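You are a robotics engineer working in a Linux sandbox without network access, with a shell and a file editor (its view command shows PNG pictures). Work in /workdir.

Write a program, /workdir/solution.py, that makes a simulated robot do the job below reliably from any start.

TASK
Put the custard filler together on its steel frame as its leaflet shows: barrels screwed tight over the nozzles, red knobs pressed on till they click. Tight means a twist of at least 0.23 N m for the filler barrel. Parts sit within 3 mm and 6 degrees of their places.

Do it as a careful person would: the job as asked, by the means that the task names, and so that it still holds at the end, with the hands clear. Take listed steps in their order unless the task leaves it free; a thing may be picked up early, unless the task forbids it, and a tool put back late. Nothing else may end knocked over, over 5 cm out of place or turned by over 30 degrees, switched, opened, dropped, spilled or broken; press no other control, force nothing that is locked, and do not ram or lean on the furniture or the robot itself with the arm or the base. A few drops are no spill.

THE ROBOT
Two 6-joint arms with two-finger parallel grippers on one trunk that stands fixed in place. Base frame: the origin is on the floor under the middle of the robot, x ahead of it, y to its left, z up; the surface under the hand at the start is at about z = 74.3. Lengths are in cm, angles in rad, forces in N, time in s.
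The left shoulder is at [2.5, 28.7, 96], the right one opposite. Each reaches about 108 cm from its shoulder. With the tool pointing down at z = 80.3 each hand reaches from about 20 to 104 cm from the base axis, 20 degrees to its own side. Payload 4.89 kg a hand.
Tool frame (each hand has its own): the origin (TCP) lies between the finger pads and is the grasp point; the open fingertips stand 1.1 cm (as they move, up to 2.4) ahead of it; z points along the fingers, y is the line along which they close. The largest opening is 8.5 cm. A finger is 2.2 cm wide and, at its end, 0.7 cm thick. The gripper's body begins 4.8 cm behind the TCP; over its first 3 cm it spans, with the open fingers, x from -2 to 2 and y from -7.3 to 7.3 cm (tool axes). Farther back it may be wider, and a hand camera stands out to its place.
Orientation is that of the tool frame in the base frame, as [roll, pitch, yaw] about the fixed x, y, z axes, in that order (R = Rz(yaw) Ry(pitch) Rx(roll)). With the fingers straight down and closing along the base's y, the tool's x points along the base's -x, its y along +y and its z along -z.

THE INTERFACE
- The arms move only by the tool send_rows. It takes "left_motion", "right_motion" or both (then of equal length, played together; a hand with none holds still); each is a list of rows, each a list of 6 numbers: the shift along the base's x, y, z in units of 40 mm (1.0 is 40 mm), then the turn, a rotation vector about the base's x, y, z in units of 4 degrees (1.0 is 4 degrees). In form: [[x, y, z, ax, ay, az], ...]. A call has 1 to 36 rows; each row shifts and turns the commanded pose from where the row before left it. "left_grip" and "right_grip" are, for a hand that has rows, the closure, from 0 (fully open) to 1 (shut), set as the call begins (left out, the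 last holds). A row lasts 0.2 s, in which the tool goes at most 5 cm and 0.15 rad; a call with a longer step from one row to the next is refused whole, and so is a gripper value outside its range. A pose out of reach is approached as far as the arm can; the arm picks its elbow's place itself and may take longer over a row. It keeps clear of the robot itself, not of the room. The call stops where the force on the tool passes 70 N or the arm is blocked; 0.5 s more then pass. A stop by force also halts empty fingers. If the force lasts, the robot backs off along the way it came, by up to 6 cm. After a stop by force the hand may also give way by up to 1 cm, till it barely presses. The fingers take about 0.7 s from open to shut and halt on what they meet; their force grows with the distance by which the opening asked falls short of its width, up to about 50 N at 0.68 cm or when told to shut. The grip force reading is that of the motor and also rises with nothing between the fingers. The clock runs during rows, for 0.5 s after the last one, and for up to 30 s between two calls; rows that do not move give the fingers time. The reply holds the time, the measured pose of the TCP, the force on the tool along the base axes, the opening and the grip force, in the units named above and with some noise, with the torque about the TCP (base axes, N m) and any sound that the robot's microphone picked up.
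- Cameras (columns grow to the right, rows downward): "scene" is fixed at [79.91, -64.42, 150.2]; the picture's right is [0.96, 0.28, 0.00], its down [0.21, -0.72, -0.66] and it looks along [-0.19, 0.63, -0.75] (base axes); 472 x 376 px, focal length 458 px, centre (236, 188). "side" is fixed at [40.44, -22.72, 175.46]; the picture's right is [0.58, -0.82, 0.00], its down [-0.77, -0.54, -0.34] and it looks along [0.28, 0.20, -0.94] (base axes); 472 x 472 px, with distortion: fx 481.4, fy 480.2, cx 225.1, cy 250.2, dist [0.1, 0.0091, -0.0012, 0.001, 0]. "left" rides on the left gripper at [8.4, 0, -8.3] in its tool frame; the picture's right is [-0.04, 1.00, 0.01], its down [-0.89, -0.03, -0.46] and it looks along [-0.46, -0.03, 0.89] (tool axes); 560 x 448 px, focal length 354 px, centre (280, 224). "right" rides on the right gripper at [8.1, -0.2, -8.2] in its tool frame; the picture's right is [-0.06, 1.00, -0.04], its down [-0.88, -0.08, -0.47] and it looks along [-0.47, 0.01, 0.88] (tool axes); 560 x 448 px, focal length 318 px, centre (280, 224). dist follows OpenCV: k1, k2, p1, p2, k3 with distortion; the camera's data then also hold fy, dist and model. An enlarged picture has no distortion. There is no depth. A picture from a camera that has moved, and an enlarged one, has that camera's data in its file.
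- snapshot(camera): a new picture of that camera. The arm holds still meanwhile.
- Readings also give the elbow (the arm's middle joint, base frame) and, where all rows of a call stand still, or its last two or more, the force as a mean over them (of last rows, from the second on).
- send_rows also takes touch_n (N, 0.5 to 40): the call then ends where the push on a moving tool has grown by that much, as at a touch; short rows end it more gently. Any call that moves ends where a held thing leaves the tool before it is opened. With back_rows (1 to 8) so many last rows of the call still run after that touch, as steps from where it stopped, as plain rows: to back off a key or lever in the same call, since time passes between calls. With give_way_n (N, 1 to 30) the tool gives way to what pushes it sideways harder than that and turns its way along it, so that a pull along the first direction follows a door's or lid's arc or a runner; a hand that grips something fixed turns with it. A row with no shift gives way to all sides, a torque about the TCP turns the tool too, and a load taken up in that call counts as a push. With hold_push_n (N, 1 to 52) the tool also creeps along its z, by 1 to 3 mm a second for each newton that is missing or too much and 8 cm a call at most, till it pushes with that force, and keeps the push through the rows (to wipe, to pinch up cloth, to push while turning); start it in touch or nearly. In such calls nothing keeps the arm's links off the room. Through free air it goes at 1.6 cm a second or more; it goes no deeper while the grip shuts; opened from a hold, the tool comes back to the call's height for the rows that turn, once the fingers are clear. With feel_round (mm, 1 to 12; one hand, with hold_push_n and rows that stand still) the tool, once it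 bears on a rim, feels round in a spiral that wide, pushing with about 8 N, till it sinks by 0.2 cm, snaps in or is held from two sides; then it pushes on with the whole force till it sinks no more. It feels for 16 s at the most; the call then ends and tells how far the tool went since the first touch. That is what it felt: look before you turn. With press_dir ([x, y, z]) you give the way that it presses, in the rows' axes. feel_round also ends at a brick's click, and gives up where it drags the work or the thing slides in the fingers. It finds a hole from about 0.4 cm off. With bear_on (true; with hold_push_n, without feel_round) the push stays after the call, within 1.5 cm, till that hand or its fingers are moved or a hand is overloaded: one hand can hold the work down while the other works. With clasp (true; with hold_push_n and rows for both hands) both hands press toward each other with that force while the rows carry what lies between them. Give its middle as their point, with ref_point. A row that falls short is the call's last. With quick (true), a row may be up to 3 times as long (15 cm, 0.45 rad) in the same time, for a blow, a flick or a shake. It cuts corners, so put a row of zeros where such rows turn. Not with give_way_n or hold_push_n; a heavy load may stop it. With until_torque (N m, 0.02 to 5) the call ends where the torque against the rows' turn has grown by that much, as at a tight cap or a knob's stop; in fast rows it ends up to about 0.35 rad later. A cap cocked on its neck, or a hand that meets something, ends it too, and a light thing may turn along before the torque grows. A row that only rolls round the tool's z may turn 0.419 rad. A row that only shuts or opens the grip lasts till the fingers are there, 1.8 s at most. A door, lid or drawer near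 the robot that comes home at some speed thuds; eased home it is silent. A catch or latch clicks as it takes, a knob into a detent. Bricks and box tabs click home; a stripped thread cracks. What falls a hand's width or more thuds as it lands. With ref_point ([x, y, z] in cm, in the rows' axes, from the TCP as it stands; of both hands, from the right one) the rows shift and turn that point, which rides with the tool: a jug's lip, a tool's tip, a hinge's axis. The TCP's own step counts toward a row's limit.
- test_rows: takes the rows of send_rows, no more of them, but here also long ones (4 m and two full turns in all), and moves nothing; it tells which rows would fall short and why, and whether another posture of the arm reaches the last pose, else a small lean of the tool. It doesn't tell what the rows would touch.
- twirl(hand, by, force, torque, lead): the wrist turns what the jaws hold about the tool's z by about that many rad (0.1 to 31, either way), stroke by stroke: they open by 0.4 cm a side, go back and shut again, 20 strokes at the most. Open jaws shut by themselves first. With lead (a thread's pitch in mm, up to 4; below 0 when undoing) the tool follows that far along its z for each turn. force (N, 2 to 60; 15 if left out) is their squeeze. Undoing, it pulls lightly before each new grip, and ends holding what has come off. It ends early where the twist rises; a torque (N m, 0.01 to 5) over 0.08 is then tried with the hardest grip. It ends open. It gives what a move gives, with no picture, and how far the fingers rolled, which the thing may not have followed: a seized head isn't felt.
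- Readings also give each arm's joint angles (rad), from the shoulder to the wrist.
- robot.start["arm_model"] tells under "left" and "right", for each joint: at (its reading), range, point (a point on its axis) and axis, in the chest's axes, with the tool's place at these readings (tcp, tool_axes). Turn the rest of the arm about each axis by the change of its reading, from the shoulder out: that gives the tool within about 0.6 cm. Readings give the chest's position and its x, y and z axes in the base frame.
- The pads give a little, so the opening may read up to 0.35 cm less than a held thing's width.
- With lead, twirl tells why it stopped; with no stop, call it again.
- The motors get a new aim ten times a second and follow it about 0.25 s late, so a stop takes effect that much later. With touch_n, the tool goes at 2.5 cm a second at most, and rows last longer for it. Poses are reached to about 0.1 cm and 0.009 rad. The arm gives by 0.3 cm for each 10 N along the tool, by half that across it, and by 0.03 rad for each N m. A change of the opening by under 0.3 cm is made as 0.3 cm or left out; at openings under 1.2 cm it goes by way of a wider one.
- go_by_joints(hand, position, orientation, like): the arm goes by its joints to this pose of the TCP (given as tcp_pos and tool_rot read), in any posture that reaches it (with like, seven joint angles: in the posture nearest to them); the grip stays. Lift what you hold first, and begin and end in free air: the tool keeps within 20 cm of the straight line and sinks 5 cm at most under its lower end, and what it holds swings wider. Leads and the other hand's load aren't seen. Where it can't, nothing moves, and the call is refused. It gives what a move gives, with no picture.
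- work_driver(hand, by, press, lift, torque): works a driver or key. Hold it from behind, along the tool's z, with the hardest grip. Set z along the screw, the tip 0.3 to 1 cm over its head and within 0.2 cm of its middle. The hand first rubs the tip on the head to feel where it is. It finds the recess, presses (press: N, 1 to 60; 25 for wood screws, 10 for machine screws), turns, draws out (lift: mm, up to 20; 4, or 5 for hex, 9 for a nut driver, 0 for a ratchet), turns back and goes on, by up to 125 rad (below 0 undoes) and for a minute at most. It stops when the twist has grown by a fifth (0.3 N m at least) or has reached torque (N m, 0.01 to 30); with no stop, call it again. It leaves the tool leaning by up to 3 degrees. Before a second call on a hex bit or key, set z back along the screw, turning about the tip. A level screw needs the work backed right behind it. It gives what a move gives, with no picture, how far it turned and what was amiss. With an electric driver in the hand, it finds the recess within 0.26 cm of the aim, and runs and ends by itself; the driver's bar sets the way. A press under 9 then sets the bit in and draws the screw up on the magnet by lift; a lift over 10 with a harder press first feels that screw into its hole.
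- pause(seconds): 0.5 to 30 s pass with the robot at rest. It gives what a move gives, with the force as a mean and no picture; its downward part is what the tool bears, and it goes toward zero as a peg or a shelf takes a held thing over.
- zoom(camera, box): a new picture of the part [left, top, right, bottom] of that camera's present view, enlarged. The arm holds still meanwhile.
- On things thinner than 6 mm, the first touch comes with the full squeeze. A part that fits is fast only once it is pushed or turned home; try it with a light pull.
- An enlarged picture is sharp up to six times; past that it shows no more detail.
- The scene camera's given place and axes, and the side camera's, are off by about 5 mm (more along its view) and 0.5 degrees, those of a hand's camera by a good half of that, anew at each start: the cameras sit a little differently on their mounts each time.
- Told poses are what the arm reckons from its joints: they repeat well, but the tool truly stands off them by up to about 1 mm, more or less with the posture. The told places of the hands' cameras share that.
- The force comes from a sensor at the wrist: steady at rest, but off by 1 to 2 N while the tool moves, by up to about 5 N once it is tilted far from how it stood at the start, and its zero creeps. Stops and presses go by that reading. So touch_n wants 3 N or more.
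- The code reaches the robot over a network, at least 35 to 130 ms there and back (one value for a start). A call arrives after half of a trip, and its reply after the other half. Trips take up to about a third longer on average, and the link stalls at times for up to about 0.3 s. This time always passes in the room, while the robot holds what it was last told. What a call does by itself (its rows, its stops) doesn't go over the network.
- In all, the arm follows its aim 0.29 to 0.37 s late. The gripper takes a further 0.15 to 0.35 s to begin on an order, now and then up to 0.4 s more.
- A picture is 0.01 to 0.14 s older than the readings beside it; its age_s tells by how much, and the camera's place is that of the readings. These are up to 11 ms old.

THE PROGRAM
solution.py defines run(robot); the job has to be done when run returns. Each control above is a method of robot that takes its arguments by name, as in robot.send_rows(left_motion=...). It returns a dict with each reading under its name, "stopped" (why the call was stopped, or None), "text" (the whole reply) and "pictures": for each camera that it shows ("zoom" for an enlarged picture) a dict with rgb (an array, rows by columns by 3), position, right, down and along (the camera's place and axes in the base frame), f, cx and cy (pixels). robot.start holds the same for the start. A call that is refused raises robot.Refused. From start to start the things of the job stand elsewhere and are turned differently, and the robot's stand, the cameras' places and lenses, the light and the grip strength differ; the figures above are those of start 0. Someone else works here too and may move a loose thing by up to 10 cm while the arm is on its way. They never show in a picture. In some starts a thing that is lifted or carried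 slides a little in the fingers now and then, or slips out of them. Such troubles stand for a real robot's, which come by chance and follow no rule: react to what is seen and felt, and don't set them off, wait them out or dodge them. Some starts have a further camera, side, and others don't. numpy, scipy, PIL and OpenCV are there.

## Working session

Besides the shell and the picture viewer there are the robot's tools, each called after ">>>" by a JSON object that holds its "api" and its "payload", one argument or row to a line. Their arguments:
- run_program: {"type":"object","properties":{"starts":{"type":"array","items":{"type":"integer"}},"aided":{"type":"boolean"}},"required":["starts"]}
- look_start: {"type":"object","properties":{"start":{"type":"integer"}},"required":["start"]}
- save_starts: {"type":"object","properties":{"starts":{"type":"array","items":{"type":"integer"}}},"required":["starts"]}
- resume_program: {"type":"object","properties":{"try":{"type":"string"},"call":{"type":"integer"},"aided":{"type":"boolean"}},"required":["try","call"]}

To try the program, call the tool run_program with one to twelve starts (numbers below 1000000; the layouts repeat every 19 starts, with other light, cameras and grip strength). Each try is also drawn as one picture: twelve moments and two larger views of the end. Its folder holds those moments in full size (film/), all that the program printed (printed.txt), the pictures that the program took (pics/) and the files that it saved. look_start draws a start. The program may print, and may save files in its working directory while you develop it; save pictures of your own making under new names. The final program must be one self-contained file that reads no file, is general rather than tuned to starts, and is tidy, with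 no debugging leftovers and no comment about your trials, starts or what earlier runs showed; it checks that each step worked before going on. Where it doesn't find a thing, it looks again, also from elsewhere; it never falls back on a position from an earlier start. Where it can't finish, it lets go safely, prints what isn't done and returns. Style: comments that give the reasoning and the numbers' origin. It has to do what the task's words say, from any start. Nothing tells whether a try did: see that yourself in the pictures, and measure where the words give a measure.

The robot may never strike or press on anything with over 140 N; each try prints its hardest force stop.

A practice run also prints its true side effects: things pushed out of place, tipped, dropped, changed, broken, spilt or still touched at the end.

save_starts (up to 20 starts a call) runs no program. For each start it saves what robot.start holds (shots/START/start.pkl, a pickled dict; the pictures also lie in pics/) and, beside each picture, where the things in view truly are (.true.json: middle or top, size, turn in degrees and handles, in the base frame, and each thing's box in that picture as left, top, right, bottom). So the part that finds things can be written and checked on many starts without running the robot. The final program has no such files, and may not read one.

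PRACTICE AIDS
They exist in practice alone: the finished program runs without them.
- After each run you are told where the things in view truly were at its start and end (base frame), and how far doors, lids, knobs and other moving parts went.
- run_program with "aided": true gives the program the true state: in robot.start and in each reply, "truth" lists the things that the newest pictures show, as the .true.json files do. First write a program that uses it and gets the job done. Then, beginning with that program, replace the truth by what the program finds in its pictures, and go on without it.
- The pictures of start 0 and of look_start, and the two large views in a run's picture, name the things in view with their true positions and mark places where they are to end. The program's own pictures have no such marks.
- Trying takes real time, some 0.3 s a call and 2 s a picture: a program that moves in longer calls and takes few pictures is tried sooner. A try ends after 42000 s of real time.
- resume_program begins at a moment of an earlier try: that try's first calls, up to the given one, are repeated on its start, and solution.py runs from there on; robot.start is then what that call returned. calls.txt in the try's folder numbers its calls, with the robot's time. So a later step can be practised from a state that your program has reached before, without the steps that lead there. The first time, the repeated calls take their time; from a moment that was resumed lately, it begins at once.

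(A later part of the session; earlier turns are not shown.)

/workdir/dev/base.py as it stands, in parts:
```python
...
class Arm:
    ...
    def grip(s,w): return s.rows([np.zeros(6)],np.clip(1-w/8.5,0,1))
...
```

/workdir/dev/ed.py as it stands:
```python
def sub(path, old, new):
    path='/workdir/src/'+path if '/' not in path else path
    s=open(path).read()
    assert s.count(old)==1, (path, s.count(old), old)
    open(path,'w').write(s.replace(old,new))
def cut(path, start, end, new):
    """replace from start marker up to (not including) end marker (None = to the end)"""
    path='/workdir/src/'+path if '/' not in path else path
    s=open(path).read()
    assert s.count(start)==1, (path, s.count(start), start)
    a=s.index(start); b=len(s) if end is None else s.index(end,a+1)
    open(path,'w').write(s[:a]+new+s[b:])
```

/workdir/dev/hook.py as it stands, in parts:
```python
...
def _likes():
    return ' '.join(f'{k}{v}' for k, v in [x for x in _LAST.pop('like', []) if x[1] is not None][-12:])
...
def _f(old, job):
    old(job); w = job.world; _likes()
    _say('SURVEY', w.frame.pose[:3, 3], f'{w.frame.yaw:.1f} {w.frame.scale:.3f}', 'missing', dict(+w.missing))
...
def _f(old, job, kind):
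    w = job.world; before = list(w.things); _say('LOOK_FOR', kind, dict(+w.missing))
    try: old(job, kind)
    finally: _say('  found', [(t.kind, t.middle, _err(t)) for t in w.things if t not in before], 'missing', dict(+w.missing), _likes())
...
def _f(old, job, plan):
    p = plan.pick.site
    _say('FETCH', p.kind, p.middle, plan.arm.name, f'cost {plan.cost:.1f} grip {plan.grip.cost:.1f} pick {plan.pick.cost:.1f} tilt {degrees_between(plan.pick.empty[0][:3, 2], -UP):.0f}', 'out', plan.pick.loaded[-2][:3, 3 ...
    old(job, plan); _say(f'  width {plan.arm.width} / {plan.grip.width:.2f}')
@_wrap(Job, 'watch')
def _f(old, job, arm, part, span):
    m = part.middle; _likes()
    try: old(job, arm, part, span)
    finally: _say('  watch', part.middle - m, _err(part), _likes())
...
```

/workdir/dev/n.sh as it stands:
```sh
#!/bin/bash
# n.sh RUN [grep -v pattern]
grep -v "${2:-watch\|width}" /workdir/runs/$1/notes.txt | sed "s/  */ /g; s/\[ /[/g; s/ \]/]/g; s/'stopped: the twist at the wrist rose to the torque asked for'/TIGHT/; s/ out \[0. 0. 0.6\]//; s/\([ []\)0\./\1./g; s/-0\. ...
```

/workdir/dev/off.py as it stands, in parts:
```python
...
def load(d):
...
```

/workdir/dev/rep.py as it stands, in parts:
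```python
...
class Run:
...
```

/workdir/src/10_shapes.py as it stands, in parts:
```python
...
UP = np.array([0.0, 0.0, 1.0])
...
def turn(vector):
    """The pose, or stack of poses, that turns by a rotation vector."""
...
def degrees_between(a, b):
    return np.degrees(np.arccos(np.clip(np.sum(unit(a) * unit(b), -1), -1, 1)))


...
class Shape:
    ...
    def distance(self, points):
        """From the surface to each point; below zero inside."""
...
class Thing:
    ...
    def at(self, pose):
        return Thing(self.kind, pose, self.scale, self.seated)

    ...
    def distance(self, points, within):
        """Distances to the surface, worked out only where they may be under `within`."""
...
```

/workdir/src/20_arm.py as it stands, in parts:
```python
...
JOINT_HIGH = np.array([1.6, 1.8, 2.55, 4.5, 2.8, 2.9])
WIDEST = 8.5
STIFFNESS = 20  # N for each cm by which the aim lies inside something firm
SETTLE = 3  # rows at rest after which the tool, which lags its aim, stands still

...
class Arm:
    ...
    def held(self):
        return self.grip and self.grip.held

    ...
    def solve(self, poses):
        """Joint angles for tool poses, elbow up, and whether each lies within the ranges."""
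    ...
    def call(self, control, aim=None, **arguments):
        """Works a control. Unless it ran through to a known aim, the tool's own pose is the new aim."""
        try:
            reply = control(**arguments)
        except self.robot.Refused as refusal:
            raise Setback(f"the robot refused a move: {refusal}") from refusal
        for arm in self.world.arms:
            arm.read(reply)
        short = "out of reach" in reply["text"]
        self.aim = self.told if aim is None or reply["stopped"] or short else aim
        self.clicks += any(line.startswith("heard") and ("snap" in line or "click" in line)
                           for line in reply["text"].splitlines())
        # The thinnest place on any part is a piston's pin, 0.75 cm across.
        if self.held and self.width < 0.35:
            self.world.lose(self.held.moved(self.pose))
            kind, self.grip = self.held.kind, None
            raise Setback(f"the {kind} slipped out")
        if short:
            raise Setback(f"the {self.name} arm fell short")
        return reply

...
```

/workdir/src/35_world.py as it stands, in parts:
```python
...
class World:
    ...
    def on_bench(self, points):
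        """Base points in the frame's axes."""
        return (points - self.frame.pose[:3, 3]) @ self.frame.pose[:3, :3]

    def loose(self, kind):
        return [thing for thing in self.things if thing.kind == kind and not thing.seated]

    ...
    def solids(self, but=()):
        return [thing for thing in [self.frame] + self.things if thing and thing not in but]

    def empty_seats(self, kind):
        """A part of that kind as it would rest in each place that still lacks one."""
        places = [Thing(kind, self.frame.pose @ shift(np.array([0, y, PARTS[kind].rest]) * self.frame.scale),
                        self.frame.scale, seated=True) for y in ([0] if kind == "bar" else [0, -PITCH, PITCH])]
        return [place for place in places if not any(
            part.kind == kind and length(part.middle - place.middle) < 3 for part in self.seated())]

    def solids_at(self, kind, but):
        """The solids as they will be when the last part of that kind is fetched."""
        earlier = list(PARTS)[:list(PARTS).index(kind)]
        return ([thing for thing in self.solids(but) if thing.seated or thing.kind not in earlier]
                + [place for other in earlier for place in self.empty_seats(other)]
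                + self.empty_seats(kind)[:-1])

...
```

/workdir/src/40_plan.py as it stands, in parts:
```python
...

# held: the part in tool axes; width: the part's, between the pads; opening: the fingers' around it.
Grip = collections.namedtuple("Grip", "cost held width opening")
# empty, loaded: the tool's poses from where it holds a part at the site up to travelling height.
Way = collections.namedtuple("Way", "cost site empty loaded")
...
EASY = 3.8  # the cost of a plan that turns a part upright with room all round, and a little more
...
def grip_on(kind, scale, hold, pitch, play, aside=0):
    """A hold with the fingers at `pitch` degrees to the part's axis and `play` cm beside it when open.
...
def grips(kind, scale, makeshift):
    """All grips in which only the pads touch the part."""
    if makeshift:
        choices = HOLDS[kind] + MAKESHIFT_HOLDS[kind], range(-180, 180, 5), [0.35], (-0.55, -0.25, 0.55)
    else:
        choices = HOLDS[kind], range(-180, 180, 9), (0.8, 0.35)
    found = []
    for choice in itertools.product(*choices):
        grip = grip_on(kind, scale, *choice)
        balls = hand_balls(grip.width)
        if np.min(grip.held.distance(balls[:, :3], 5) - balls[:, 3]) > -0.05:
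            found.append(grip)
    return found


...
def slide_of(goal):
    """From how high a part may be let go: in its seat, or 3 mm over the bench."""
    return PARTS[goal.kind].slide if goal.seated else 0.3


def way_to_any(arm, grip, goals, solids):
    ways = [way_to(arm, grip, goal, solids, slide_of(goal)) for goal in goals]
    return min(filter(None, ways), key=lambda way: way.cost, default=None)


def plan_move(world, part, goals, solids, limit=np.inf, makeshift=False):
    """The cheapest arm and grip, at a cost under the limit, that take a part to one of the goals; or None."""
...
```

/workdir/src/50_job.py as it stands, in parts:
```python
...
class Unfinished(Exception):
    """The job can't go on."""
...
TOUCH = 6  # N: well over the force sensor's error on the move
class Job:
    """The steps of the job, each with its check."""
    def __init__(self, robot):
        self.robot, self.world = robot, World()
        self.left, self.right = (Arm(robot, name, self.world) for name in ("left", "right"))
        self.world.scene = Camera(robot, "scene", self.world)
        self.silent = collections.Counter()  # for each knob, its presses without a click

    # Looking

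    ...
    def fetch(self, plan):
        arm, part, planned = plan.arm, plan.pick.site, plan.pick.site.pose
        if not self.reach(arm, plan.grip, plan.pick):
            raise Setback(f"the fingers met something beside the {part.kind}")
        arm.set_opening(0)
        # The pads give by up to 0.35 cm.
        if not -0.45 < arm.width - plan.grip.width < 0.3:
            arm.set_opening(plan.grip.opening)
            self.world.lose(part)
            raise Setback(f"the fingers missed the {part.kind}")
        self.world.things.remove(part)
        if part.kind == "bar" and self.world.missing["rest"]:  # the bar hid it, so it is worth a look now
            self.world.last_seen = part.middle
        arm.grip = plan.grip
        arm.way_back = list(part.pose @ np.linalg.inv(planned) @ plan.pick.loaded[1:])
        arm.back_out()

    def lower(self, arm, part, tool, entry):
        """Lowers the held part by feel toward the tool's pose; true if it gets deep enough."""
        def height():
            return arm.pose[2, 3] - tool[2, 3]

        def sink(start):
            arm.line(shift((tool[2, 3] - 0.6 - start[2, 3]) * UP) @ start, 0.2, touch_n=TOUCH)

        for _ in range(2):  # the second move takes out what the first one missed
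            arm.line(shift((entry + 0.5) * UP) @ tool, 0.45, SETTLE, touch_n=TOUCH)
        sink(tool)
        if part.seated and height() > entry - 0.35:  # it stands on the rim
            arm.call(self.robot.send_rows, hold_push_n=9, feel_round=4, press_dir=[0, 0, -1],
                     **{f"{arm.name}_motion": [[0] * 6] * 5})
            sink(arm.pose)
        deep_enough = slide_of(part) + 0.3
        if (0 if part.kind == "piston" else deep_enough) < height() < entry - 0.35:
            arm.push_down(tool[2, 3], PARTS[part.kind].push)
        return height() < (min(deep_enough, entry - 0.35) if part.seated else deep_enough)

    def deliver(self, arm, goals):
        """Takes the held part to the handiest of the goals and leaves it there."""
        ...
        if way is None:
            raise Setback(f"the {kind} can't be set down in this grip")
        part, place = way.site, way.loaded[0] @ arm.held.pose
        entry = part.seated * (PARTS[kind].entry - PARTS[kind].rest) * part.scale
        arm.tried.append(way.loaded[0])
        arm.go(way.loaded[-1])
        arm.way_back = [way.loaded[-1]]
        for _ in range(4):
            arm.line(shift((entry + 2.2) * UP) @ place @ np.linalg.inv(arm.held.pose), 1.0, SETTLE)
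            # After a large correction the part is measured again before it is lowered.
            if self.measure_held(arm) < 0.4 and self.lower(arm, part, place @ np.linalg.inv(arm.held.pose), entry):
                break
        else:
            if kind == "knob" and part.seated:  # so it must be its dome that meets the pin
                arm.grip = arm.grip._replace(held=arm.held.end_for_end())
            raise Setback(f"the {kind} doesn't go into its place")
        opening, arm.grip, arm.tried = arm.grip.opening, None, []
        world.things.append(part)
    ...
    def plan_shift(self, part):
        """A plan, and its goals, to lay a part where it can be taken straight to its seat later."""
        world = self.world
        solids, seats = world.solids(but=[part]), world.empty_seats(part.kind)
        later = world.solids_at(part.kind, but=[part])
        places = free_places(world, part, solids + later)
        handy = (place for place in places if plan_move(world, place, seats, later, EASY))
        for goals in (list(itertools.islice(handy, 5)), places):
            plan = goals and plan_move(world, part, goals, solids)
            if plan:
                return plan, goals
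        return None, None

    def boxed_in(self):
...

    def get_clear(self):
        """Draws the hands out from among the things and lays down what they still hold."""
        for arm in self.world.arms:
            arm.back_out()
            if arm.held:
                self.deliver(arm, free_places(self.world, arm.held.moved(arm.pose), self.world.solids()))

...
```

```bash
cd /workdir && cat src/30_vision.py; cd dev; ./n.sh 016_start206 | tail -22; cat off.py | head -40
```

```text
# ---------------------------------------------------------------------------------- vision

def camera_pose(picture):
    pose = shift(picture["position"])
    pose[:3, :3] = Rotation.from_matrix(
        np.c_[picture["right"], picture["down"], picture["along"]]).as_matrix()
    return pose


def sample(image, pixels):
    """The image at pixel places (... x 2); a pixel's middle lies at a half."""
    flat = np.asarray(pixels, np.float32).reshape(-1, 2) - np.float32(0.5)
    block = np.resize(flat, (len(flat) // 1000 + 1, 1000, 2))  # OpenCV limits a map's sides
    values = np.float32(cv2.remap(image, block, None, cv2.INTER_LINEAR, borderMode=cv2.BORDER_REPLICATE))
    return values.reshape(block.size // 2, -1)[:len(flat)].reshape(pixels.shape[:-1] + image.shape[2:])


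class Camera:
    """A camera that rides on an arm, or stands fixed."""

    def __init__(self, robot, name, world, arm=None):
        self.robot, self.name, self.world, self.arm = robot, name, world, arm
        picture = robot.start["pictures"][name]
        self.told_mount = np.linalg.inv(arm.told if arm else np.eye(4)) @ camera_pose(picture)
        self.fix = np.eye(4)  # from the told pose to the true one
        self.focal, self.size = picture["f"], np.array(picture["rgb"].shape[1::-1], float)

    @property
    def mount(self):
        return self.told_mount @ self.fix

    def view(self, target, span):
        """A picture, enlarged so that it is `span` cm high at the target."""
        pose = self.arm.pose @ self.mount if self.arm else self.mount
        x, y, depth = carry(np.linalg.inv(pose), np.array([target]))[0]
        per_cm = self.focal / max(depth, 1)
        half = self.size / 2 * np.clip(per_cm * span / self.size[1], 1 / 6, 1)
        middle = np.clip(self.size / 2 + per_cm * np.array([x, y]), half, self.size - half)
        box = [int(v) for v in np.r_[middle - half, middle + half]]
        return View(self.robot.zoom(camera=self.name, box=box)["pictures"]["zoom"], self)


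class View:
    """A picture, with what is needed to compare it with shapes."""

    def __init__(self, picture, camera):
        self.camera, self.told = camera, camera_pose(picture)
        self.focal, self.centre = picture["f"], np.array([picture["cx"], picture["cy"]])
        rgb = np.asarray(picture["rgb"], np.float32)
        self.size = np.array(rgb.shape[1::-1])
        balls = np.vstack([arm.balls() for arm in camera.world.arms])
        self.robot_balls = balls[length(balls[:, :3] - self.eye) > balls[:, 3] + 1]
        # Logarithms make an edge's strength independent of exposure. Most of any picture
        # is grey bench or steel, so taking off the median takes off the colour cast.
        light = cv2.GaussianBlur(rgb, (0, 0), 0.8) + 20
        logs = np.log(light)
        logs -= np.median((logs - logs[..., 1:2])[::4, ::4], (0, 1))
        # Colours are made twice as strong, which sets a thing's outline off from mere shading.
        # Dozens of views are kept at a time, so they are stored in small whole numbers.
        self.vivid = np.int16(64 * (2 * light - light.mean(2, keepdims=True)))
        red, green, blue = cv2.split(logs)
        is_red, is_blue = np.uint8(red - green > 0.4), np.uint8(blue - red > 0.35)
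        self.colours = {"red": is_red, "blue": is_blue, "plain": 1 - (is_red | is_blue)}
        dx, dy = (cv2.Scharr(logs, -1, i, 1 - i, scale=1 / 32) for i in (1, 0))
        tensor = np.stack([dx * dx - dy * dy, 2 * dx * dy, dx * dx + dy * dy], -1).mean(2)
        self.grain = max(0.003, np.sqrt(np.percentile(tensor[::4, ::4, 2], 40)))
        # Each pixel's edge direction as a doubled angle; of length 1 on a clear edge, 0 in grain.
        tensor = cv2.GaussianBlur(tensor, (0, 0), 1.1)
        self.edges = tensor[..., :2] / (tensor[..., 2:] + np.float32(2.5 * self.grain) ** 2)

    @property
    def pose(self):
        offset = self.camera.arm.offset if self.camera.arm else np.zeros(3)
        return shift(offset) @ self.told @ self.camera.fix

    @property
    def eye(self):
        return self.pose[:3, 3]

    def project(self, points):
        pose = self.pose
        local = np.dot(points - pose[:3, 3], pose[:3, :3])
        return self.centre + self.focal * local[..., :2] / np.maximum(local[..., 2:], 0.01)

    def per_cm(self, point):
        return self.focal / length(point - self.eye)

    def contains(self, points):
        pixels = self.project(points)
        return np.all((pixels > 3) & (pixels < self.size - 3), -1)

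    def normals(self, points, directions):
        along = unit(self.project(points + 0.01 * directions) - self.project(points))
        return along[:, ::-1] * [1, -1]

    def sees(self, points, solids):
        """Which points are in the picture, with neither the robot nor a known thing before them."""
        eye = self.eye
        rays = unit(eye - points)
        seen = self.contains(points) & ~behind_balls(points, eye, self.robot_balls)
        for thing in solids:
            to_thing = thing.middle - points
            aside = length(to_thing - np.maximum(np.sum(to_thing * rays, -1), 0)[:, None] * rays)
            test = seen & (aside < thing.radius)
            if test.any():
                seen[test] = ~thing.shape.hides(thing.local(points[test]), thing.local(eye))
        return seen

    def edges_across(self, pixels, normals, reach, per_cm):
        """Along each pixel's normal, pixel by pixel: the edges' exact offsets and how clear they are."""
        offsets = np.arange(-int(reach) - 3, int(reach) + 4)
        line = pixels[:, None] + normals[:, None] * offsets[:, None]
        # Averaging over 3 mm of the edge brings a faint one out of the grain.
        sideways = np.multiply.outer(np.linspace(-0.15, 0.15, 5), normals[:, None, ::-1] * [1, -1])
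        profile = sample(self.vivid, line + per_cm * sideways).mean(0)
        slope = np.sqrt(np.mean(np.square(profile[:, 2:] - profile[:, :-2]), -1)) / 2
        before, here, after = slope[:, :-2], slope[:, 1:-1], slope[:, 2:]
        strength = here / profile[:, 2:-2].mean(-1) / self.grain
        aligned = np.sum(sample(self.edges, line[:, 2:-2]) * doubled(normals)[:, None], -1) > 0.2
        peak = (here >= before) & (here > after) & (strength > 1.5) & aligned
        place = offsets[2:-2] + peak * (after - before) / np.maximum(4 * here - 2 * (before + after), 1e-9)
        return place, peak * strength / (strength + 8)


def behind_balls(points, eye, balls):
    """Whether any of the balls lies between each point and the eye."""
    rays, to_ball = unit(eye - points), balls[:, None, :3] - points
    along = np.clip(np.sum(to_ball * rays, -1), 0.2, length(eye - points))
    return np.any(length(to_ball - along[..., None] * rays) < balls[:, 3:] + 0.05, 0)


def doubled(normals):
    x, y = normals.T
    return np.c_[x * x - y * y, 2 * x * y]


def sighted(thing, views, solids):
    """For each view that shows some of the thing: its visible edge points, their directions and share."""
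    for view in views:
        if view.contains(thing.point(thing.shape.skin[::7])).any():
            points, directions = thing.outline(view.eye)
            # Edges under 3.5 pixels apart blur into one; only the one nearer the eye is kept.
            rays = unit(view.eye - points)
            across = unit(np.cross(directions, rays))
            aside, along, nearer = (axes @ points.T - np.sum(axes * points, 1)[:, None] for axes in
                                    (across, np.cross(rays, across), np.cross(across, directions)))
            blurred = np.any((np.abs(aside) < 3.5 / view.per_cm(thing.middle))
                             & (np.abs(along) < thing.shape.step) & (nearer > 0.12), 1)
            seen = view.sees(points, solids) & ~blurred
            if seen.sum() >= 6:
                yield view, points[seen], directions[seen], seen.sum() / np.sum(~blurred)


def adjust(place, slack, views, solids, start=None):
    """Finds the values for which the outline of place(values) lies on the pictures' edges.

    slack is each value's likely size. Without a start, a first round tries 3000 sets of values,
    because the least-squares rounds would cling to whatever edges happen to lie nearest.
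    """
    slack = np.array(slack, float)
    values, free = np.zeros(len(slack)) if start is None else start, np.flatnonzero(slack)
    for round_, reach in enumerate([1.2] * (start is None) + [0.2, 0.15, 0.11, 0.08, 0.07]):
        thing = place(values * slack)
        if round_ in (0, 1, 3):
            sights = [(view, thing.local(points), directions @ thing.pose[:3, :3])
                      for view, points, directions, _ in sighted(thing, views, solids)]
        if not sights:
            break
        nudged = []
        for index in free:
            other = place((values + 0.01 * (np.arange(len(slack)) == index)) * slack)
            nudged.append([view.project(other.point(local)) for view, local, _ in sights])
        thing = place(values * slack)
        draw = np.random.default_rng(0)
        trials = draw.normal(size=(3000, len(free))) * draw.uniform(0, 1.3, (3000, 1))
        votes, normal_matrix, pull = 1e-9, np.eye(len(free)), -values[free]
        for (view, local, directions), *others in zip(sights, *nudged):
            points, per_cm = thing.point(local), view.per_cm(thing.middle)
            pixels = view.project(points)
            normals = view.normals(points, directions @ thing.pose[:3, :3].T)
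            slopes = np.sum((np.array(others) - pixels) * normals, -1) / 0.01
            span, rows = max(reach * per_cm, 2.0), np.arange(len(points))
            offsets, clear = view.edges_across(pixels, normals, span, per_cm)
            if reach > 1:
                blur = 0.5 + 0.06 * per_cm
                field = np.pad(gaussian_filter1d(clear, blur) * blur, ((0, 0), (1, 1)))
                columns = np.clip(trials @ slopes + field.shape[1] / 2, 0, field.shape[1] - 1)
                votes = votes + field[rows, columns.astype(int)].sum(1)
                continue
            best = rows, np.argmax(clear * np.exp(-1.5 * (offsets / span) ** 2), 1)
            # A point is trusted to 0.5 mm and half a pixel; far misses are other things' edges.
            weights = clear[best] / (1 + (2 * offsets[best] / span) ** 2) ** 2 / (0.05 * per_cm + 0.5) ** 2
            normal_matrix = normal_matrix + (slopes * weights) @ slopes.T
            pull = pull + (slopes * weights) @ offsets[best]
        if reach > 1:
            values[free] = trials[np.argmax(votes * (1 - 0.03 * length(trials)))]
        else:
            values[free] += np.linalg.solve(normal_matrix, pull)
    return place(values * slack)


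def fit(thing, views, solids, shifts, turns=(0, 0, 0), basis=None, growth=0.0):
    """The thing moved onto its edges, by about that many cm along and degrees about basis' axes."""
    basis = shift(thing.middle) if basis is None else basis
    within = np.linalg.inv(basis) @ thing.pose

    def place(values):
        pose = basis @ shift(values[:3]) @ turn(values[3:6]) @ within
        return Thing(thing.kind, pose, thing.scale + values[6], thing.seated)

    return adjust(place, np.r_[shifts, np.radians(turns), growth], views, solids)


def likeness(thing, views, solids):
    """The share of its outline and colours that the pictures bear out; None if too little of it shows."""
    hits, colours, most = [], {}, 0
    for view, points, directions, share in sighted(thing, views, solids):
        pixels, normals = view.project(points), view.normals(points, directions)
        per_cm = view.per_cm(thing.middle)
        near = 0.8 + 0.06 * per_cm
        offsets, clear = view.edges_across(pixels, normals, near, per_cm)
        hits.extend(np.any((clear > 0) & (np.abs(offsets) < near), 1))
        most = max(most, share)
        for colour, marks in thing.shape.marks.items():
            marks = thing.point(marks[thing.shape.faces(marks, thing.local(view.eye))])
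            shown = sample(view.colours[colour], view.project(marks))[view.sees(marks, solids)]
            colours.setdefault(colour, [1]).extend(shown)
    # A half-hidden shape matches by chance more easily, unless its place is given, as on the frame.
    if most < (0.1 if thing.seated else 0.35):
        return None
    trust = 1 if thing.seated else min(1, 0.65 + 0.5 * most)
    return trust * np.mean(hits) * np.prod([min(1, 1.25 * np.mean(shown)) for shown in colours.values()])


def matches(models, spots, view):
    """Where in a view a thing may lie, as (score, thing): one of its models shifted onto a spot."""
    def swept(image, points, shifts):
        """The image's values at the points (columns) for each shift (rows); zero outside it."""
        x, y, z = shifts.T[:, :, None] + np.float32((points - eye) @ to_pixels).T[:, None]
        z = np.maximum(z, np.float32(0.01))
        return cv2.remap(image, x / z, y / z, cv2.INTER_NEAREST)

    eye, (cx, cy) = view.eye, view.centre - 0.5
    to_pixels = view.pose[:3, :3] @ [[view.focal, 0, 0], [0, view.focal, 0], [cx, cy, 1]]
    spots = spots[view.contains(spots)]
    # Only spots near the thing's colour, or for a grey thing near an edge, are worth trying.
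    bright = [colour for colour in models[0].shape.marks if colour != "plain"]
    for mask, near in [(view.colours[c], 4.0) for c in bright] or [(length(view.edges) > 0.8, 1.6)]:
        apart = cv2.distanceTransform(np.uint8(mask == 0), cv2.DIST_L2, 3)
        spots = spots[sample(apart, view.project(spots + models[0].middle)) < near * view.per_cm(spots)]
    edges = np.dstack([view.edges, np.ones_like(view.edges[..., 0])])
    # Within a tile of 12 cm a thing is seen from much the same side.
    tiles = np.floor(spots[:, 0] / 12) * 100 + np.floor(spots[:, 1] / 12)
    found = []
    for here in (spots[tiles == tile] for tile in np.unique(tiles)):
        centre = here.mean(0)
        shifts = np.float32((here - centre) @ to_pixels)
        for model in models:
            thing, left = model.moved(shift(centre)), np.arange(len(here))
            for colour in bright:
                marks = thing.point(thing.shape.marks[colour])
                left = left[swept(view.colours[colour], marks, shifts).mean(1) > 0.3]
            points, directions = thing.sketch(eye)
            a, b = doubled(view.normals(points, directions)).T
            weights = np.float32([[a, b, 0 * a], [0 * a, 0 * a, 1 + 0 * a]]).T
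            # A few points weed out most spots before all of them are tried.
            for count in (min(16, len(points)), len(points)):
                if len(left):
                    values = swept(edges, points[:count], shifts[left]).reshape(len(left), -1)
                    total, inside = (values @ weights[:count].reshape(-1, 2)).T
                    scores = total / (0.75 * inside + 0.25 * count)
                    left, scores = left[scores > 0.2], scores[scores > 0.2]
            while len(left):
                best = here[left[np.argmax(scores)]]
                found.append((scores.max(), model.moved(shift(best))))
                others = length(here[left] - best) > 1.5
                left, scores = left[others], scores[others]
    return found


def dark_discs(view, around, reach):
    """Points level with `around` where the view shows a dark disc of a bore's size."""
    cell = 0.15
    axis = np.arange(-reach, reach, cell)
    plane = around + np.stack(np.broadcast_arrays(axis[:, None], axis, 0), -1)
    light = np.log(sample(view.vivid.max(2), view.project(plane)))
    dx, dy = np.mgrid[-10:11, -10:11] * cell
    radius, angle = np.hypot(dx, dy), np.arctan2(dy, dx)
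    bore = (radius > 0.45) & (radius < 0.8)  # wider than the push bar's holes
    rims = [(radius > 1.0) & (radius < 1.35) & (np.cos(angle - k * np.pi / 3) > 0.85) for k in range(6)]
    depth = np.min([cv2.filter2D(light, -1, rim / rim.sum() - bore / bore.sum()) for rim in rims], 0)
    return plane[(depth > 0.1) & (depth == cv2.dilate(depth, np.ones((15, 15), np.uint8)))]


def find_frame(view, around):
    """The frame's rough pose from its three bores, taken to be as high as `around`; or None."""
    discs = dark_discs(view, around, 36)
    best, frame = 0.5, None
    for right, left in itertools.permutations(discs, 2):
        middle, (x, y, _) = (right + left) / 2, (left - right) / (2 * PITCH)
        scale = np.hypot(x, y)
        if y > 0 and 0.85 < scale < 1.18 and length(discs - middle).min() < 0.4:
            guess = Thing("frame", shift(middle - BOSS_TOP * scale * UP)
                          @ yawed(np.degrees(np.arctan2(-x, y))), scale)
            guess = fit(guess, [view], [], (0.3, 0.3, 0.5), (1, 1, 1))
            score = likeness(guess, [view], []) or 0
            if score > best:
                best, frame = score, guess.at(shift(guess.pose[:3, 3]) @ yawed(guess.yaw))
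    return frame


def calibrate(frame, views):
    """Fits the frame's pose and scale together with the errors of the cameras and arms."""
    cameras = list(dict.fromkeys(view.camera for view in views))
    # The errors that the robot's data sheet names: 3 mm and 0.3 degrees for a hand's camera,
    # 5 mm and 0.5 degrees for the fixed one, 1 mm for an arm.
    slack = np.concatenate([[1, 1, 1, 2, 0.04]] + [
        np.repeat([0.3, 0.005, 0.05] if camera.arm else [0.5, 0.009, 0], 3) for camera in cameras])

    def place(values):
        for camera, (off, turned, arm_off) in zip(cameras, values[5:].reshape(-1, 3, 3)):
            camera.fix = shift(off) @ turn(turned)
            if camera.arm:
                camera.arm.offset = arm_off
        return Thing("frame", frame.pose @ shift(values[:3]) @ yawed(values[3]), frame.scale + values[4])

    # The bores can't be mistaken for anything near them, so they give the edges' fit its start.
    pairs = []
    for view, bore in itertools.product(views, frame.shape.centres + BOSS_TOP * UP):
        pairs += [(view, bore, view.project(disc)) for disc in dark_discs(view, frame.point(bore), 4)
                  if length(disc - frame.point(bore)) < 2.5]

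    def misses(values):
        moved = place(values * slack)
        return np.concatenate([0.5 * values] + [
            (view.project(moved.point(bore)) - pixel) / view.per_cm(moved.middle) / 0.1
            for view, bore, pixel in pairs])

    start = least_squares(misses, np.zeros(len(slack)), loss="soft_l1").x
    return adjust(place, slack, views, [], start)
76 103s SURVEY [72.57 8.96 73.66] -5.8 1.015 missing {}
76 103s FETCH nozzle [83.97 4.69 75.95] left cost .2 grip .0 pick .1 tilt 0
89 150s send_rows ['heard: thud', 'stopped in row 8 (left hand): the held thing left the tool; the commanded pose is now the measured one']
89 150s SETBACK the nozzle slipped out
89 150s LOOK_FOR nozzle {'nozzle': 1}
95 157s found [('nozzle', array([77.76, 4.72, 74.61]), 'err [.06 .02 .01] tilt 77.0/77')] missing {} nozz0.06 nozz0.32 nozz0.25 nozz0.13 nozz0.47 nozz0.41 nozz0.25 nozz0.32 nozz0.14 nozz0.26 nozz0.31 
95 157s FETCH nozzle [78.35 10.05 75.93] left cost .3 grip .0 pick .1 tilt 0
111 190s held [.01 . .27] [.2 .2 -.] before err [-.04 .12 .25] tilt .4/0 after err [-.03 .12 -.01] tilt .6/0 nozz0.92 nozz0.92 nozz0.92 nozz0.92
114 199s lower True [.06 .02 .01] tilt 0 seat F .8 
119 203s in_place True seen [.02 .02 .03] .1 err [-.03 .06 .01] tilt .0/0 nozz0.98
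119 203s FETCH nozzle [50.46 19.23 75.93] left cost .2 grip .0 pick .1 tilt 0
135 227s held [.03 -.01 .01] [.2 . -.] before err [-. .07 -.01] tilt .2/1 after err [.01 .1 -.01] tilt .5/1 nozz0.94 nozz0.94 nozz0.94 nozz0.94
138 236s lower True [.06 .02 .14] tilt 0 seat F .8 
143 240s in_place True seen [. -.01 .05] .4 err [.05 .05 .01] tilt .0/0 nozz0.98
145 248s real 382 cpu 48 {'test_rows': 12, 'send_rows': 202, 'zoom': 35} views 40
"""offline replay of saved views"""
import sys,glob,pickle,time,os,numpy as np,cv2
from PIL import Image
np.set_printoptions(precision=2,suppress=True,linewidth=200)
exec(compile(''.join(open(f).read() for f in sorted(glob.glob('/workdir/src/*.py'))),'/workdir/solution.py','exec'))
NAMES={'push bar':'bar','steel nozzle':'nozzle','white piston':'piston','filler barrel':'barrel','red knob':'knob','nozzle rack':'rack','bar rest':'rest','small nylon mould':'mould'}
class O: pass
def load(d):
    meta=pickle.load(open(d+'/views.pkl','rb')); fs=sorted(glob.glob(d+'/pics/*zoom.png'),key=lambda f:int(os.path.basename(f).split('_')[0]))
    world=World(); cams={}; views=[]
    fake=O(); world.arms=[fake]
    for n in('left','right','scene'):
        c=O(); c.name=n; c.world=world; c.fix=np.eye(4); c.arm=None
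        if n!='scene': c.arm=O(); c.arm.offset=np.zeros(3)
        cams[n]=c
    for m,f in zip(meta,fs):
        pic=dict(m['pic'],rgb=np.array(Image.open(f).convert('RGB')))
        if 'balls' in m: B=m['balls']
        else:
            b=hand_balls(m['width']); B=np.c_[carry(camera_pose(pic)@np.linalg.inv(m['mount']),b[:,:3]),b[:,3]]
        fake.balls=lambda:B
        v=View(pic,cams[m['hand']]); v.meta=m; v.rgb=pic['rgb']; v.tag=m['tag']; views.append(v)
    T={}
    for m in meta:
        for t in m['truth'] or []:
            if t['name'] in NAMES: T[(t['name'],tuple(np.round(np.array(t['centre'])/2)))]=t
    return world,cams,views,list(T.values())
def draw(view,things,solids=(),k=2,crop=None):
    im=cv2.resize(view.rgb,None,fx=k,fy=k,interpolation=cv2.INTER_CUBIC)
    for t in things:
        for _,p,dd,_ in sighted(t,[view],[s for s in solids if s is not t]):
            px,n=view.project(p),view.normals(p,dd); near=.8+.06*view.per_cm(t.middle); mi,cl=view.edges_across(px,n,near,view.per_cm(t.middle)); ok=((cl>0)&(abs(mi)<near)).any(1)
            for q,o in zip(px,ok): cv2.circle(im,(int((q[0]*k-.5)*16),int((q[1]*k-.5)*16)),14,(0,255,0) if o else (255,0,255),-1,cv2.LINE_AA,4)
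    if crop:
        c=view.project(things[0].middle)*k; h=crop*view.per_cm(things[0].middle)*k
        im=cv2.resize(cv2.getRectSubPix(im,(int(h),int(h)),tuple(map(float,c))),(500,500),interpolation=cv2.INTER_CUBIC)
    return im
def mont(ims,n,out='m1'):
    h=max(i.shape[0] for i in ims);w=max(i.shape[1] for i in ims)
    M=np.zeros((h*((len(ims)+n-1)//n),w*n,3),np.uint8)
```

```bash
cd /workdir/dev && cat > /tmp/e10.py <<'EOF'
from ed import *
sub('40_plan.py','''# held: the part in tool axes; width: the part's, between the pads; opening: the fingers' around it.
Grip = collections.namedtuple("Grip", "cost held width opening")''',
'''# held: the part in tool axes; width: the part's, between the pads; opening: the fingers' around it.
# In a makeshift grip the part may twist as the fingers shut.
Grip = collections.namedtuple("Grip", "cost held width opening makeshift", defaults=[False])''')
sub('40_plan.py','''        grip = grip_on(kind, scale, *choice)
        balls''','''        grip = grip_on(kind, scale, *choice)._replace(makeshift=makeshift)
        balls''')
sub('50_job.py','''        self.silent = collections.Counter()  # for each knob, its presses without a click
''','''        self.silent = collections.Counter()  # for each knob, its presses without a click
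        self.moves = 0
''')
sub('50_job.py','''        # The pads give by up to 0.35 cm.
        if not -0.45 < arm.width - plan.grip.width < 0.3:
''','''        # The pads give by up to 0.35 cm.
        if not (EMPTY if plan.grip.makeshift else plan.grip.width - 0.45) < arm.width < plan.grip.width + 0.3:
''')
sub('20_arm.py','''        # The thinnest place on any part is a piston's pin, 0.75 cm across.
        if self.held and self.width < 0.35:''','''        if self.held and self.width < EMPTY:''')
sub('20_arm.py','''WIDEST = 8.5
''','''WIDEST = 8.5
EMPTY = 0.35  # fingers closer than this hold nothing: the thinnest place on any part is 0.75 across
''')
sub('50_job.py','''        deep_enough = slide_of(part) + 0.3
''','''        deep_enough = slide_of(part) + (part.radius if arm.grip.makeshift else 0.3)
''')
sub('50_job.py','''np.linalg.inv(arm.held.pose), 1.0, SETTLE)
''','''np.linalg.inv(arm.held.pose), 0.5, SETTLE, touch_n=TOUCH)
''')
cut('50_job.py','''        for goals in (list(itertools.islice(handy, 5)), places):''','''    def get_clear''','''        for goals, makeshift in ((list(itertools.islice(handy, 5)), False), (places, False), (places, True)):
            plan = goals and plan_move(world, part, goals, solids, makeshift=makeshift)
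            if plan:
                return plan, goals
        return None, None

    def boxed_in(self):
        """Yields the loose parts so near the frame that they'd be much harder to take in their turn."""
        world = self.world
        for part in (part for kind in PARTS for part in world.loose(kind)):
            if world.frame.distance(part.skin, 12).min() < 12:
                later = plan_move(world, part, [part], world.solids_at(part.kind, but=world.loose(part.kind)))
                if not later or plan_move(world, part, [part], world.solids(but=[part]), later.cost - EASY):
                    yield part

    def move(self, plan, goals):
        self.moves += 1
        if self.moves > 60:  # the 13 parts take under 20 moves when all goes well
            raise Unfinished("laying the parts out anew leads nowhere")
        self.fetch(plan)
        self.deliver(plan.arm, goals)

    def make_room(self, stuck):
        """Takes away the nearest neighbour of a part that no hand gets at."""
        gaps = {part: stuck.distance(part.skin, 15).min() for kind in PARTS for part in self.world.loose(kind)}
        for part in sorted(gaps, key=gaps.get):
            plan, goals = self.plan_shift(part) if part.kind != stuck.kind and gaps[part] < 15 else (None, None)
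            if plan:
                return self.move(plan, goals)
        raise Unfinished(f"no {stuck.kind} can be taken without knocking something")

    def mount_one(self, kind):
        """Seats the handiest part of a kind or, if all lie awkwardly, lays one out better."""
        world = self.world
        seats = world.empty_seats(kind)
        options = [(plan_move(world, part, seats, world.solids(but=[part])), seats) for part in world.loose(kind)]
        if not any(plan and plan.cost < EASY + 1 for plan, _ in options):
            options += [self.plan_shift(part) for part in world.loose(kind)]
        options = [(plan.cost + EASY * (goals is not seats), plan, goals) for plan, goals in options if plan]
        if options:
            self.move(*min(options, key=lambda option: option[0])[1:])
        else:
            self.make_room(world.loose(kind)[0])

''')
sub('50_job.py','''            if plan:
                self.fetch(plan)
                self.deliver(plan.arm, goals)
        while''','''            if plan:
                self.move(plan, goals)
        while''')
sub('/workdir/dev/hook.py','''def _f(old, job, arm, part, span):
    m = part.middle; _likes()
    try: old(job, arm, part, span)''','''def _f(old, job, arm, part, close):
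    m = part.middle; _likes()
    try: old(job, arm, part, close)''')
sub('/workdir/dev/hook.py',"""plan.arm.name, f'cost""","""plan.arm.name, 'MAKESHIFT' * plan.grip.makeshift, f'cost""")
EOF
PYTHONPATH=. python /tmp/e10.py && cat > t18.py <<'EOF'
"""plan on the last map of a run"""
from rep import *
r=Run(sys.argv[1]); n=int(sys.argv[2]) if len(sys.argv)>2 else r.meta[-1]['n']
w=r.world(n)
for a in w.arms: a.told=a.aim=a.parking; a.joints=a.solve(a.told)[0]; a.grip=None
job=Job.__new__(Job); job.world=w; job.left,job.right=w.arms; job.moves=0
t0=time.time()
for p in job.boxed_in():
    print('boxed',p.kind,w.on_bench(p.middle),round(time.time()-t0))
    plan,goals=job.plan_shift(p)
    if plan:
        way=way_to_any(plan.arm,plan.grip,goals,w.solids(but=[p]))
        print('  ',plan.cost,plan.arm.name,plan.grip.makeshift,plan.grip.width,'tilt',degrees_between(plan.pick.empty[0][:3,2],-UP),'goal',w.on_bench(way.site.middle),way.site.tilt,round(time.time()-t0))
    else: print('   none',round(time.time()-t0))
print(round(time.time()-t0))
EOF
python t18.py 016_start206; python - <<'EOF'
import pickle
m=pickle.load(open('/workdir/runs/016_start206/views.pkl','rb'))
print([(x['n'],x['tag'].split('/')[-1]) for x in m if x['n']>70])
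EOF
```

```text
5
[(73, 'look'), (76, 'look'), (80, 'watch'), (82, 'watch'), (92, 'look'), (95, 'look'), (99, 'watch'), (101, 'watch'), (110, 'both_views'), (111, 'both_views'), (118, 'both_views'), (119, 'both_views'), (123, 'watch'), (125, 'watch'), (134, 'both_views'), (135, 'both_views'), (142, 'both_views'), (143, 'both_views')]
```

```bash
cd /workdir/dev && cat >> t18.py <<'EOF'
def mv(plan,goals):
    p=plan.pick.site; way=way_to_any(plan.arm,plan.grip,goals,w.solids(but=[p]))
    print('move',p.kind,w.on_bench(p.middle),plan.cost,plan.arm.name,plan.grip.makeshift,plan.grip.width,'tilt',degrees_between(plan.pick.empty[0][:3,2],-UP),'goal',w.on_bench(way.site.middle),way.site.tilt,way.site.seated,round(time.time()-t0))
job.move=mv
job.mount_one(next(k for k in PARTS if w.loose(k)))
EOF
python t18.py 016_start206; python t18.py 016_start206 99; grep -n "" ../runs/016_start206/calls.txt | sed -n '86,96p' | cut -c1-150
```

```text
5
move nozzle [ 5.59 -3.69  0.94] 2.5624433411836436 left False 1.7048176991365986 tilt 10.597483527212315 goal [-21.   -18.     0.95] 77.0 False 8
5
move nozzle [5.64 1.67 2.27] 0.42932489843730703 left False 2.6587037927011243 tilt 0.0 goal [-0.   -7.14  4.75] 0.0 True 7
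86:86 145.7 s send_rows
87:87 147.9 s send_rows
88:88 148.1 s test_rows
89:89 150.2 s send_rows
90:90 150.3 s test_rows
91:91 153.7 s send_rows
92:92 153.8 s zoom
93:93 153.9 s test_rows
94:94 156.8 s send_rows
95:95 156.8 s zoom
96:96 169.3 s send_rows
```

```bash
cd /workdir/dev && ./n.sh 016_start204 zzzz 260 | grep -n -A14 "FETCH bar" | head -50; for s in 196 202 210; do echo == $s; ./n.sh 016_start$s zzzz 220 | grep -B3 -A3 "no longer"; done
```

```text
30:166 278s FETCH barrel [81.03 21.95 77.05] left cost 2.9 grip .0 pick .6 tilt 30
31-170 287s watch [.03 .13 .01] err [-.05 .08 -.04] tilt 93.0/93 barr0.51 barr0.97
32-172 290s watch [-.04 -.02 .02] err [-.09 .06 -.02] tilt 93.0/93 barr0.97 barr0.97
33-177 300s width 3.77 / 3.83
34-182 308s held [.03 -.03 -.19] [. .9 -.2] before err [-.04 .02 .08] tilt .3/0 after err [-.13 .12 .13] tilt .8/0 barr0.96 barr0.95 barr0.95 barr0.95
35-185 315s lower True [-.1 .03 .14] tilt 64 seat F 3.1 
36-190 320s in_place True seen [-.04 -. .14] .4 err [-.04 .07 -.04] tilt .0/0 barr0.88
37-196 409s twirl ['fingers rolled: 15.219', 'strokes: 7', TIGHT]
38-201 415s in_place True seen [.03 .02 .06] .2 err [-.04 .07 -.03] tilt .0/0 barr0.93
39:201 415s FETCH barrel [77.16 37.79 77.07] left cost 4.3 grip .0 pick 1.3 tilt 23
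40-205 425s watch [-.02 .01 -.] err [-.06 -.01 -.03] tilt 93.0/93 rack0.48 barr0.83 barr0.89 barr0.9
41-207 427s SETBACK a barrel is no longer where it was
42-207 427s watch [. . .] err [5.24 1.99 -.03] tilt 93.0/92 barr0.95 barr0.01 barr0.05
43-208 430s LOOK_FOR barrel {'barrel': 1}
44-214 436s found [('barrel', array([71.83, 35.87, 77.05]), 'err [-.07 .07 -.05] tilt 93.0/92')] missing {} rack0.42 barr0.85 barr0.31 barr0.87 barr0.86
45:214 436s FETCH barrel [71.83 35.87 77.05] left cost 4.6 grip .0 pick 2.3 tilt 32
46-218 445s watch [.01 -. .] err [-.06 .06 -.05] tilt 93.0/92 rack0.7 barr0.65 barr0.91 barr0.91
47-220 448s watch [-.01 .02 .01] err [-.07 .08 -.04] tilt 93.0/92 barr0.8 barr0.95 barr0.93
48-225 457s width 3.81 / 3.83
49-230 465s held [.02 -.03 .14] [.1 -2.1 -.2] before err [-.13 .02 .14] tilt .2/3 after err [-.17 .02 .06] tilt 2.1/3 barr0.92 barr0.92 barr0.93 barr0.93
50-233 472s lower True [-.07 .01 .18] tilt 61 seat F 3.2 
51-238 477s in_place True seen [-.04 .01 .13] .4 err [-.02 -.03 -.04] tilt .0/0 barr0.9
52-244 566s twirl ['fingers rolled: 15.219', 'strokes: 7', TIGHT]
53-249 572s in_place True seen [-. .03 .07] .2 err [-.02 -.03 -.03] tilt .0/0 barr0.95
54:249 572s FETCH barrel [71.89 45.1 77.04] left cost 1.2 grip .0 pick .3 tilt 15
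55-253 582s watch [-.06 .02 .01] err [-.07 .03 -.05] tilt 93.0/93 barr0.91 barr0.91
56-255 584s watch [-.01 .05 .02] err [-.08 .07 -.03] tilt 93.0/93 barr0.98 barr0.89
57-260 594s width 3.81 / 3.83
58-265 601s held [-.06 -.03 -.06] [-.1 -.6 .2] before err [-.16 .08 -.] tilt 93.2/93 after err [-.09 .05 -.] tilt 93.8/93 barr0.61 barr0.61 barr0.61 barr0.61
59-268 607s lower True [.01 -.05 -.02] tilt 18 BENCH F .5 
60-272 612s watch [-.05 -.16 -.] err [-.11 .03 -.03] tilt 93.0/92 barr0.45 barr0.92
61:272 612s FETCH barrel [70.49 42.33 77.07] left cost 2.5 grip .0 pick .9 tilt 39
62-276 618s watch [.1 . -.01] err [-.01 .03 -.04] tilt 93.0/92 rack0.85 barr0.87 barr0.97
63-278 620s watch [.12 -.04 .01] err [.11 -.01 -.03] tilt 93.0/92 barr0.81 barr0.89
64-283 630s width 3.92 / 3.83
65-288 639s held [-.05 -.01 -.] [.1 .9 .1] before err [-.08 .01 -.25] tilt .3/1 after err [-.01 .06 -.29] tilt .7/1 barr0.89 barr0.91 barr0.89 barr0.91
66-291 646s lower True [.05 .07 -.18] tilt 53 seat F .1 
67-296 651s in_place True seen [.02 .01 -.02] .5 err [.01 -.03 -.04] tilt .0/0 barr0.96
68-302 744s twirl ['fingers rolled: 15.481', 'strokes: 7', TIGHT]
69-307 750s in_place True seen [-.02 .01 .05] .3 err [.01 -.03 -.03] tilt .0/0 barr0.96
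70-307 750s FETCH piston [67.22 -6.59 79.75] left cost .3 grip .0 pick .1 tilt 0
71-311 760s watch [. .07 -.] err [.02 .08 -.05] tilt .0/0 moul0.48 moul0.44 pist0.97 pist0.79 knob0.94 knob0.79 pist0.85
72-313 762s watch [.01 .02 .] err [.03 .1 -.05] tilt .0/0 pist0.95 knob0.97 pist0.93
73-318 771s width 1.37 / 1.34
74-323 777s held [.02 -.03 -.06] [.3 -.2 .] before err [-.02 -. -.03] tilt .2/0 after err [. .03 .03] tilt .3/0 pist0.85 pist0.87 pist0.88 pist0.88
75-327 789s lower True [. .04 .04] tilt 0 seat F 8.3 
--
97:402 918s FETCH bar [58.18 15.46 76.91] right cost .6 grip .0 pick .1 tilt 0
98-406 928s watch [-.02 -.01 -.01] err [-.04 .05 -.1] tilt .0/0 rack0.98 bar1.0 rest0.24 rest0.74 bar1.0
99-408 930s watch [. .01 -.01] err [-.03 .06 -.12] tilt .0/0 rack0.84 bar0.99 rest0.48 bar0.99
== 196
151 259s in_place True seen [-. .03 .02] .3 err [.04 -.01 .] tilt .0/0 nozz0.98
151 259s FETCH barrel [94.5 25.1 75.14] left cost 3.0 grip .0 pick .6 tilt 30
157 276s watch [.04 .06 .] err [-.05 .06 -.05] tilt 93.0/93 barr0.84 barr0.91
159 278s SETBACK a barrel is no longer where it was
159 278s watch [. . .] err [-5.55 3.06 -.05] tilt 93.0/92 barr0.0 barr0.02
160 281s LOOK_FOR barrel {'barrel': 1, 'rest': 1}
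166 288s found [('barrel', array([100.03, 22.12, 75.15]), 'err [-.07 .02 -.05] tilt 93.0/92')] missing {'rest': 1} barr0.87 barr0.82
== 202
148 246s in_place True seen [. -.01 .01] .2 err [.05 .03 -.1] tilt .0/0 nozz0.93
148 246s FETCH barrel [50.97 41.1 76.51] left cost 2.5 grip .0 pick 1.2 tilt 48
152 257s watch [-.04 -.01 .] err [.03 -.01 -.08] tilt 93.0/93 barr0.83 barr0.84
154 260s SETBACK a barrel is no longer where it was
154 260s watch [. . .] err [-10.67 -.91 -.08] tilt 93.0/92 barr0.01 barr0.01
155 263s LOOK_FOR barrel {'barrel': 1}
161 269s found [('barrel', array([61.56, 41.99, 76.51]), 'err [-.04 -.01 -.09] tilt 93.0/92')] missing {} barr0.79 barr0.84 barr0.84
== 210
183 396s in_place True seen [-.02 -.01 .03] .2 err [-.07 -.08 -.03] tilt .0/0 barr0.96
183 396s FETCH barrel [85.63 7.36 76.49] right cost 1.6 grip .4 pick .8 tilt 15
189 417s watch [.05 -.01 .] err [-.02 -.05 -.01] tilt 93.0/93 barr0.78 pist0.97 knob0.95 barr0.81
191 420s SETBACK a barrel is no longer where it was
191 420s watch [. . .] err [.68 9.25 -.01] tilt 93.0/92 barr0.01 barr0.04
192 423s LOOK_FOR barrel {'barrel': 1}
198 433s found [('barrel', array([84.96, -1.96, 76.49]), 'err [-.04 -.06 -.01] tilt 93.0/92')] missing {} rack0.95 pist0.93 knob0.95 barr0.34 barr0.19 barr0.84 barr0.85
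```

```bash
cd /workdir/dev && ./n.sh 016_start204 zzzz 260 | sed -n '97,112p'; grep -E "^(41[3-9]|42[0-9]) " ../runs/016_start204/trace.txt | cut -c1-260; cat show.py
```

```text
402 918s FETCH bar [58.18 15.46 76.91] right cost .6 grip .0 pick .1 tilt 0
406 928s watch [-.02 -.01 -.01] err [-.04 .05 -.1] tilt .0/0 rack0.98 bar1.0 rest0.24 rest0.74 bar1.0
408 930s watch [. .01 -.01] err [-.03 .06 -.12] tilt .0/0 rack0.84 bar0.99 rest0.48 bar0.99
413 940s width 2.74 / 2.71
418 947s held [.1 .02 .3] [.1 -.1 .3] before err [. -.04 .29] tilt .1/0 after err [.04 .06 -.02] tilt .2/0 bar0.6 bar0.57 bar0.58 bar0.59
421 955s lower True [.06 -.03 .02] tilt 0 seat F 1.1 
426 959s in_place False seen [-.02 -.04 .02] .1 err [.08 .17 -.02] tilt .0/0 bar0.52
426 959s SETBACK the bar didn't stay in its place
426 959s LOOK_FOR bar {'bar': 1}
432 967s found [('bar', array([69.28, 12.37, 90.68]), 'err [.08 .17 -.02] tilt .0/0')] missing {} rack0.73 rest0.73 knob0.83 bar0.89
432 967s FETCH knob [67.66 -15.79 75.99] left cost .7 grip .0 pick .3 tilt 0
438 988s watch [.07 .02 -.] err [.03 .03 -.01] tilt .0/0 moul0.78 moul0.58 moul0.6 moul0.78 knob0.91 knob0.91
440 991s watch [-.01 .02 -.] err [.02 .05 -.01] tilt .0/0 knob1.0 knob1.0
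445 1000s width 2.26 / 2.29
450 1006s held [-.02 .03 .1] [. .5 -.] before err [-.11 .08 .04] tilt .3/0 after err [-.11 .05 -.06] tilt .4/0 knob0.94 knob0.97 knob0.97 knob0.97
453 1012s lower True [.02 .01 -.07] tilt 0 seat F 2.2 
413 fetch/back_out/line send_rows {'right_motion': 7} 939.9 [58.12, 15.44, 89.62] 2.74 63.7 [-0.3, 0.0, -1.1] [0.02, -0.03, 0.01] []
414 go/route_to/can_follow test_rows {'right_motion': 23}       ['every row is in reach']
415 mount_one/deliver/go send_rows {'right_motion': 23} 945.4 [69.28, 12.41, 97.09] 2.74 63.5 [-0.5, -0.5, -0.6] [0.09, -0.06, -0.01] []
416 mount_one/deliver/line send_rows {'right_motion': 4} 947.0 [69.26, 12.4, 96.82] 2.74 63.9 [-0.6, -0.4, -0.9] [0.08, -0.07, 0.01] []
417 measure_held/both_views/view zoom {'camera': 'right', 'box': [0, 0, 560, 448]}       ['1.00 times; it has an f, cx and cy of its own']
418 measure_held/both_views/view zoom {'camera': 'scene', 'box': [156, 88, 321, 219]}       ['2.86 times; it has an f, cx and cy of its own']
419 deliver/lower/line send_rows {'touch_n': 6, 'right_motion': 7} 949.6 [69.23, 12.38, 95.47] 2.74 63.3 [-0.8, 0.0, -0.7] [0.03, -0.1, 0.01] []
420 deliver/lower/line send_rows {'touch_n': 6, 'right_motion': 4} 951.1 [69.2, 12.24, 95.41] 2.74 63.7 [-0.8, 0.0, -1.0] [0.03, -0.12, 0.01] []
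421 lower/sink/line send_rows {'touch_n': 6, 'right_motion': 16} 955.1 [69.26, 12.27, 92.93] 2.74 64.0 [-0.5, 0.8, 1.1] [-0.04, -0.11, 0.0] ["stopped in row 16 (right hand): the force on the tool changed by as much as was asked; the commanded pose now lies on 
422 mount_one/deliver/set_opening send_rows {'right_grip': 0.49, 'right_motion': 1} 956.4 [69.18, 12.2, 92.95] 4.37 0.1 [0.1, -0.3, 0.9] [0.08, 0.02, 0.01] []
423 deliver/back_out/line send_rows {'right_motion': 3} 957.8 [69.2, 12.24, 96.99] 4.37 0.1 [-0.8, -0.5, 0.3] [0.1, -0.11, -0.02] []
424 deliver/back_out/line send_rows {'right_motion': 4} 959.4 [69.22, 12.24, 97.41] 4.37 0.1 [-0.7, -0.1, -0.2] [0.05, -0.08, -0.01] []
425 in_place/both_views/view zoom {'camera': 'right', 'box': [5, 11, 528, 429]}       ['1.07 times; it has an f, cx and cy of its own']
426 in_place/both_views/view zoom {'camera': 'scene', 'box': [158, 108, 318, 235]}       ['2.95 times; it has an f, cx and cy of its own']
427 look_at/route_to/can_follow test_rows {'right_motion': 15}       ['every row is in reach']
428 further_views/look/look_at send_rows {'right_motion': 18} 964.1 [65.04, 5.74, 100.37] 4.37 0.1 [-0.1, 0.2, 0.9] [-0.03, 0.01, 0.01] []
429 further_views/look/view zoom {'camera': 'right', 'box': [85, 0, 477, 314]}       ['1.43 times; it has an f, cx and cy of its own']
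from rep import *
ims=[]
for a in sys.argv[1:]:
    if '_' in a: R=Run(a); continue
    n=int(a); w=R.world(n); v=R.view(n,w); held=[x.held.moved(x.pose) for x in w.arms if x.held]
    im=draw(v,held or w.things,w.solids(),k=1); im=cv2.resize(im,(420,336),interpolation=cv2.INTER_AREA); cv2.putText(im,a,(5,15),0,.5,(255,255,0)); ims.append(im)
mont(ims,min(3,len(ims)))
```

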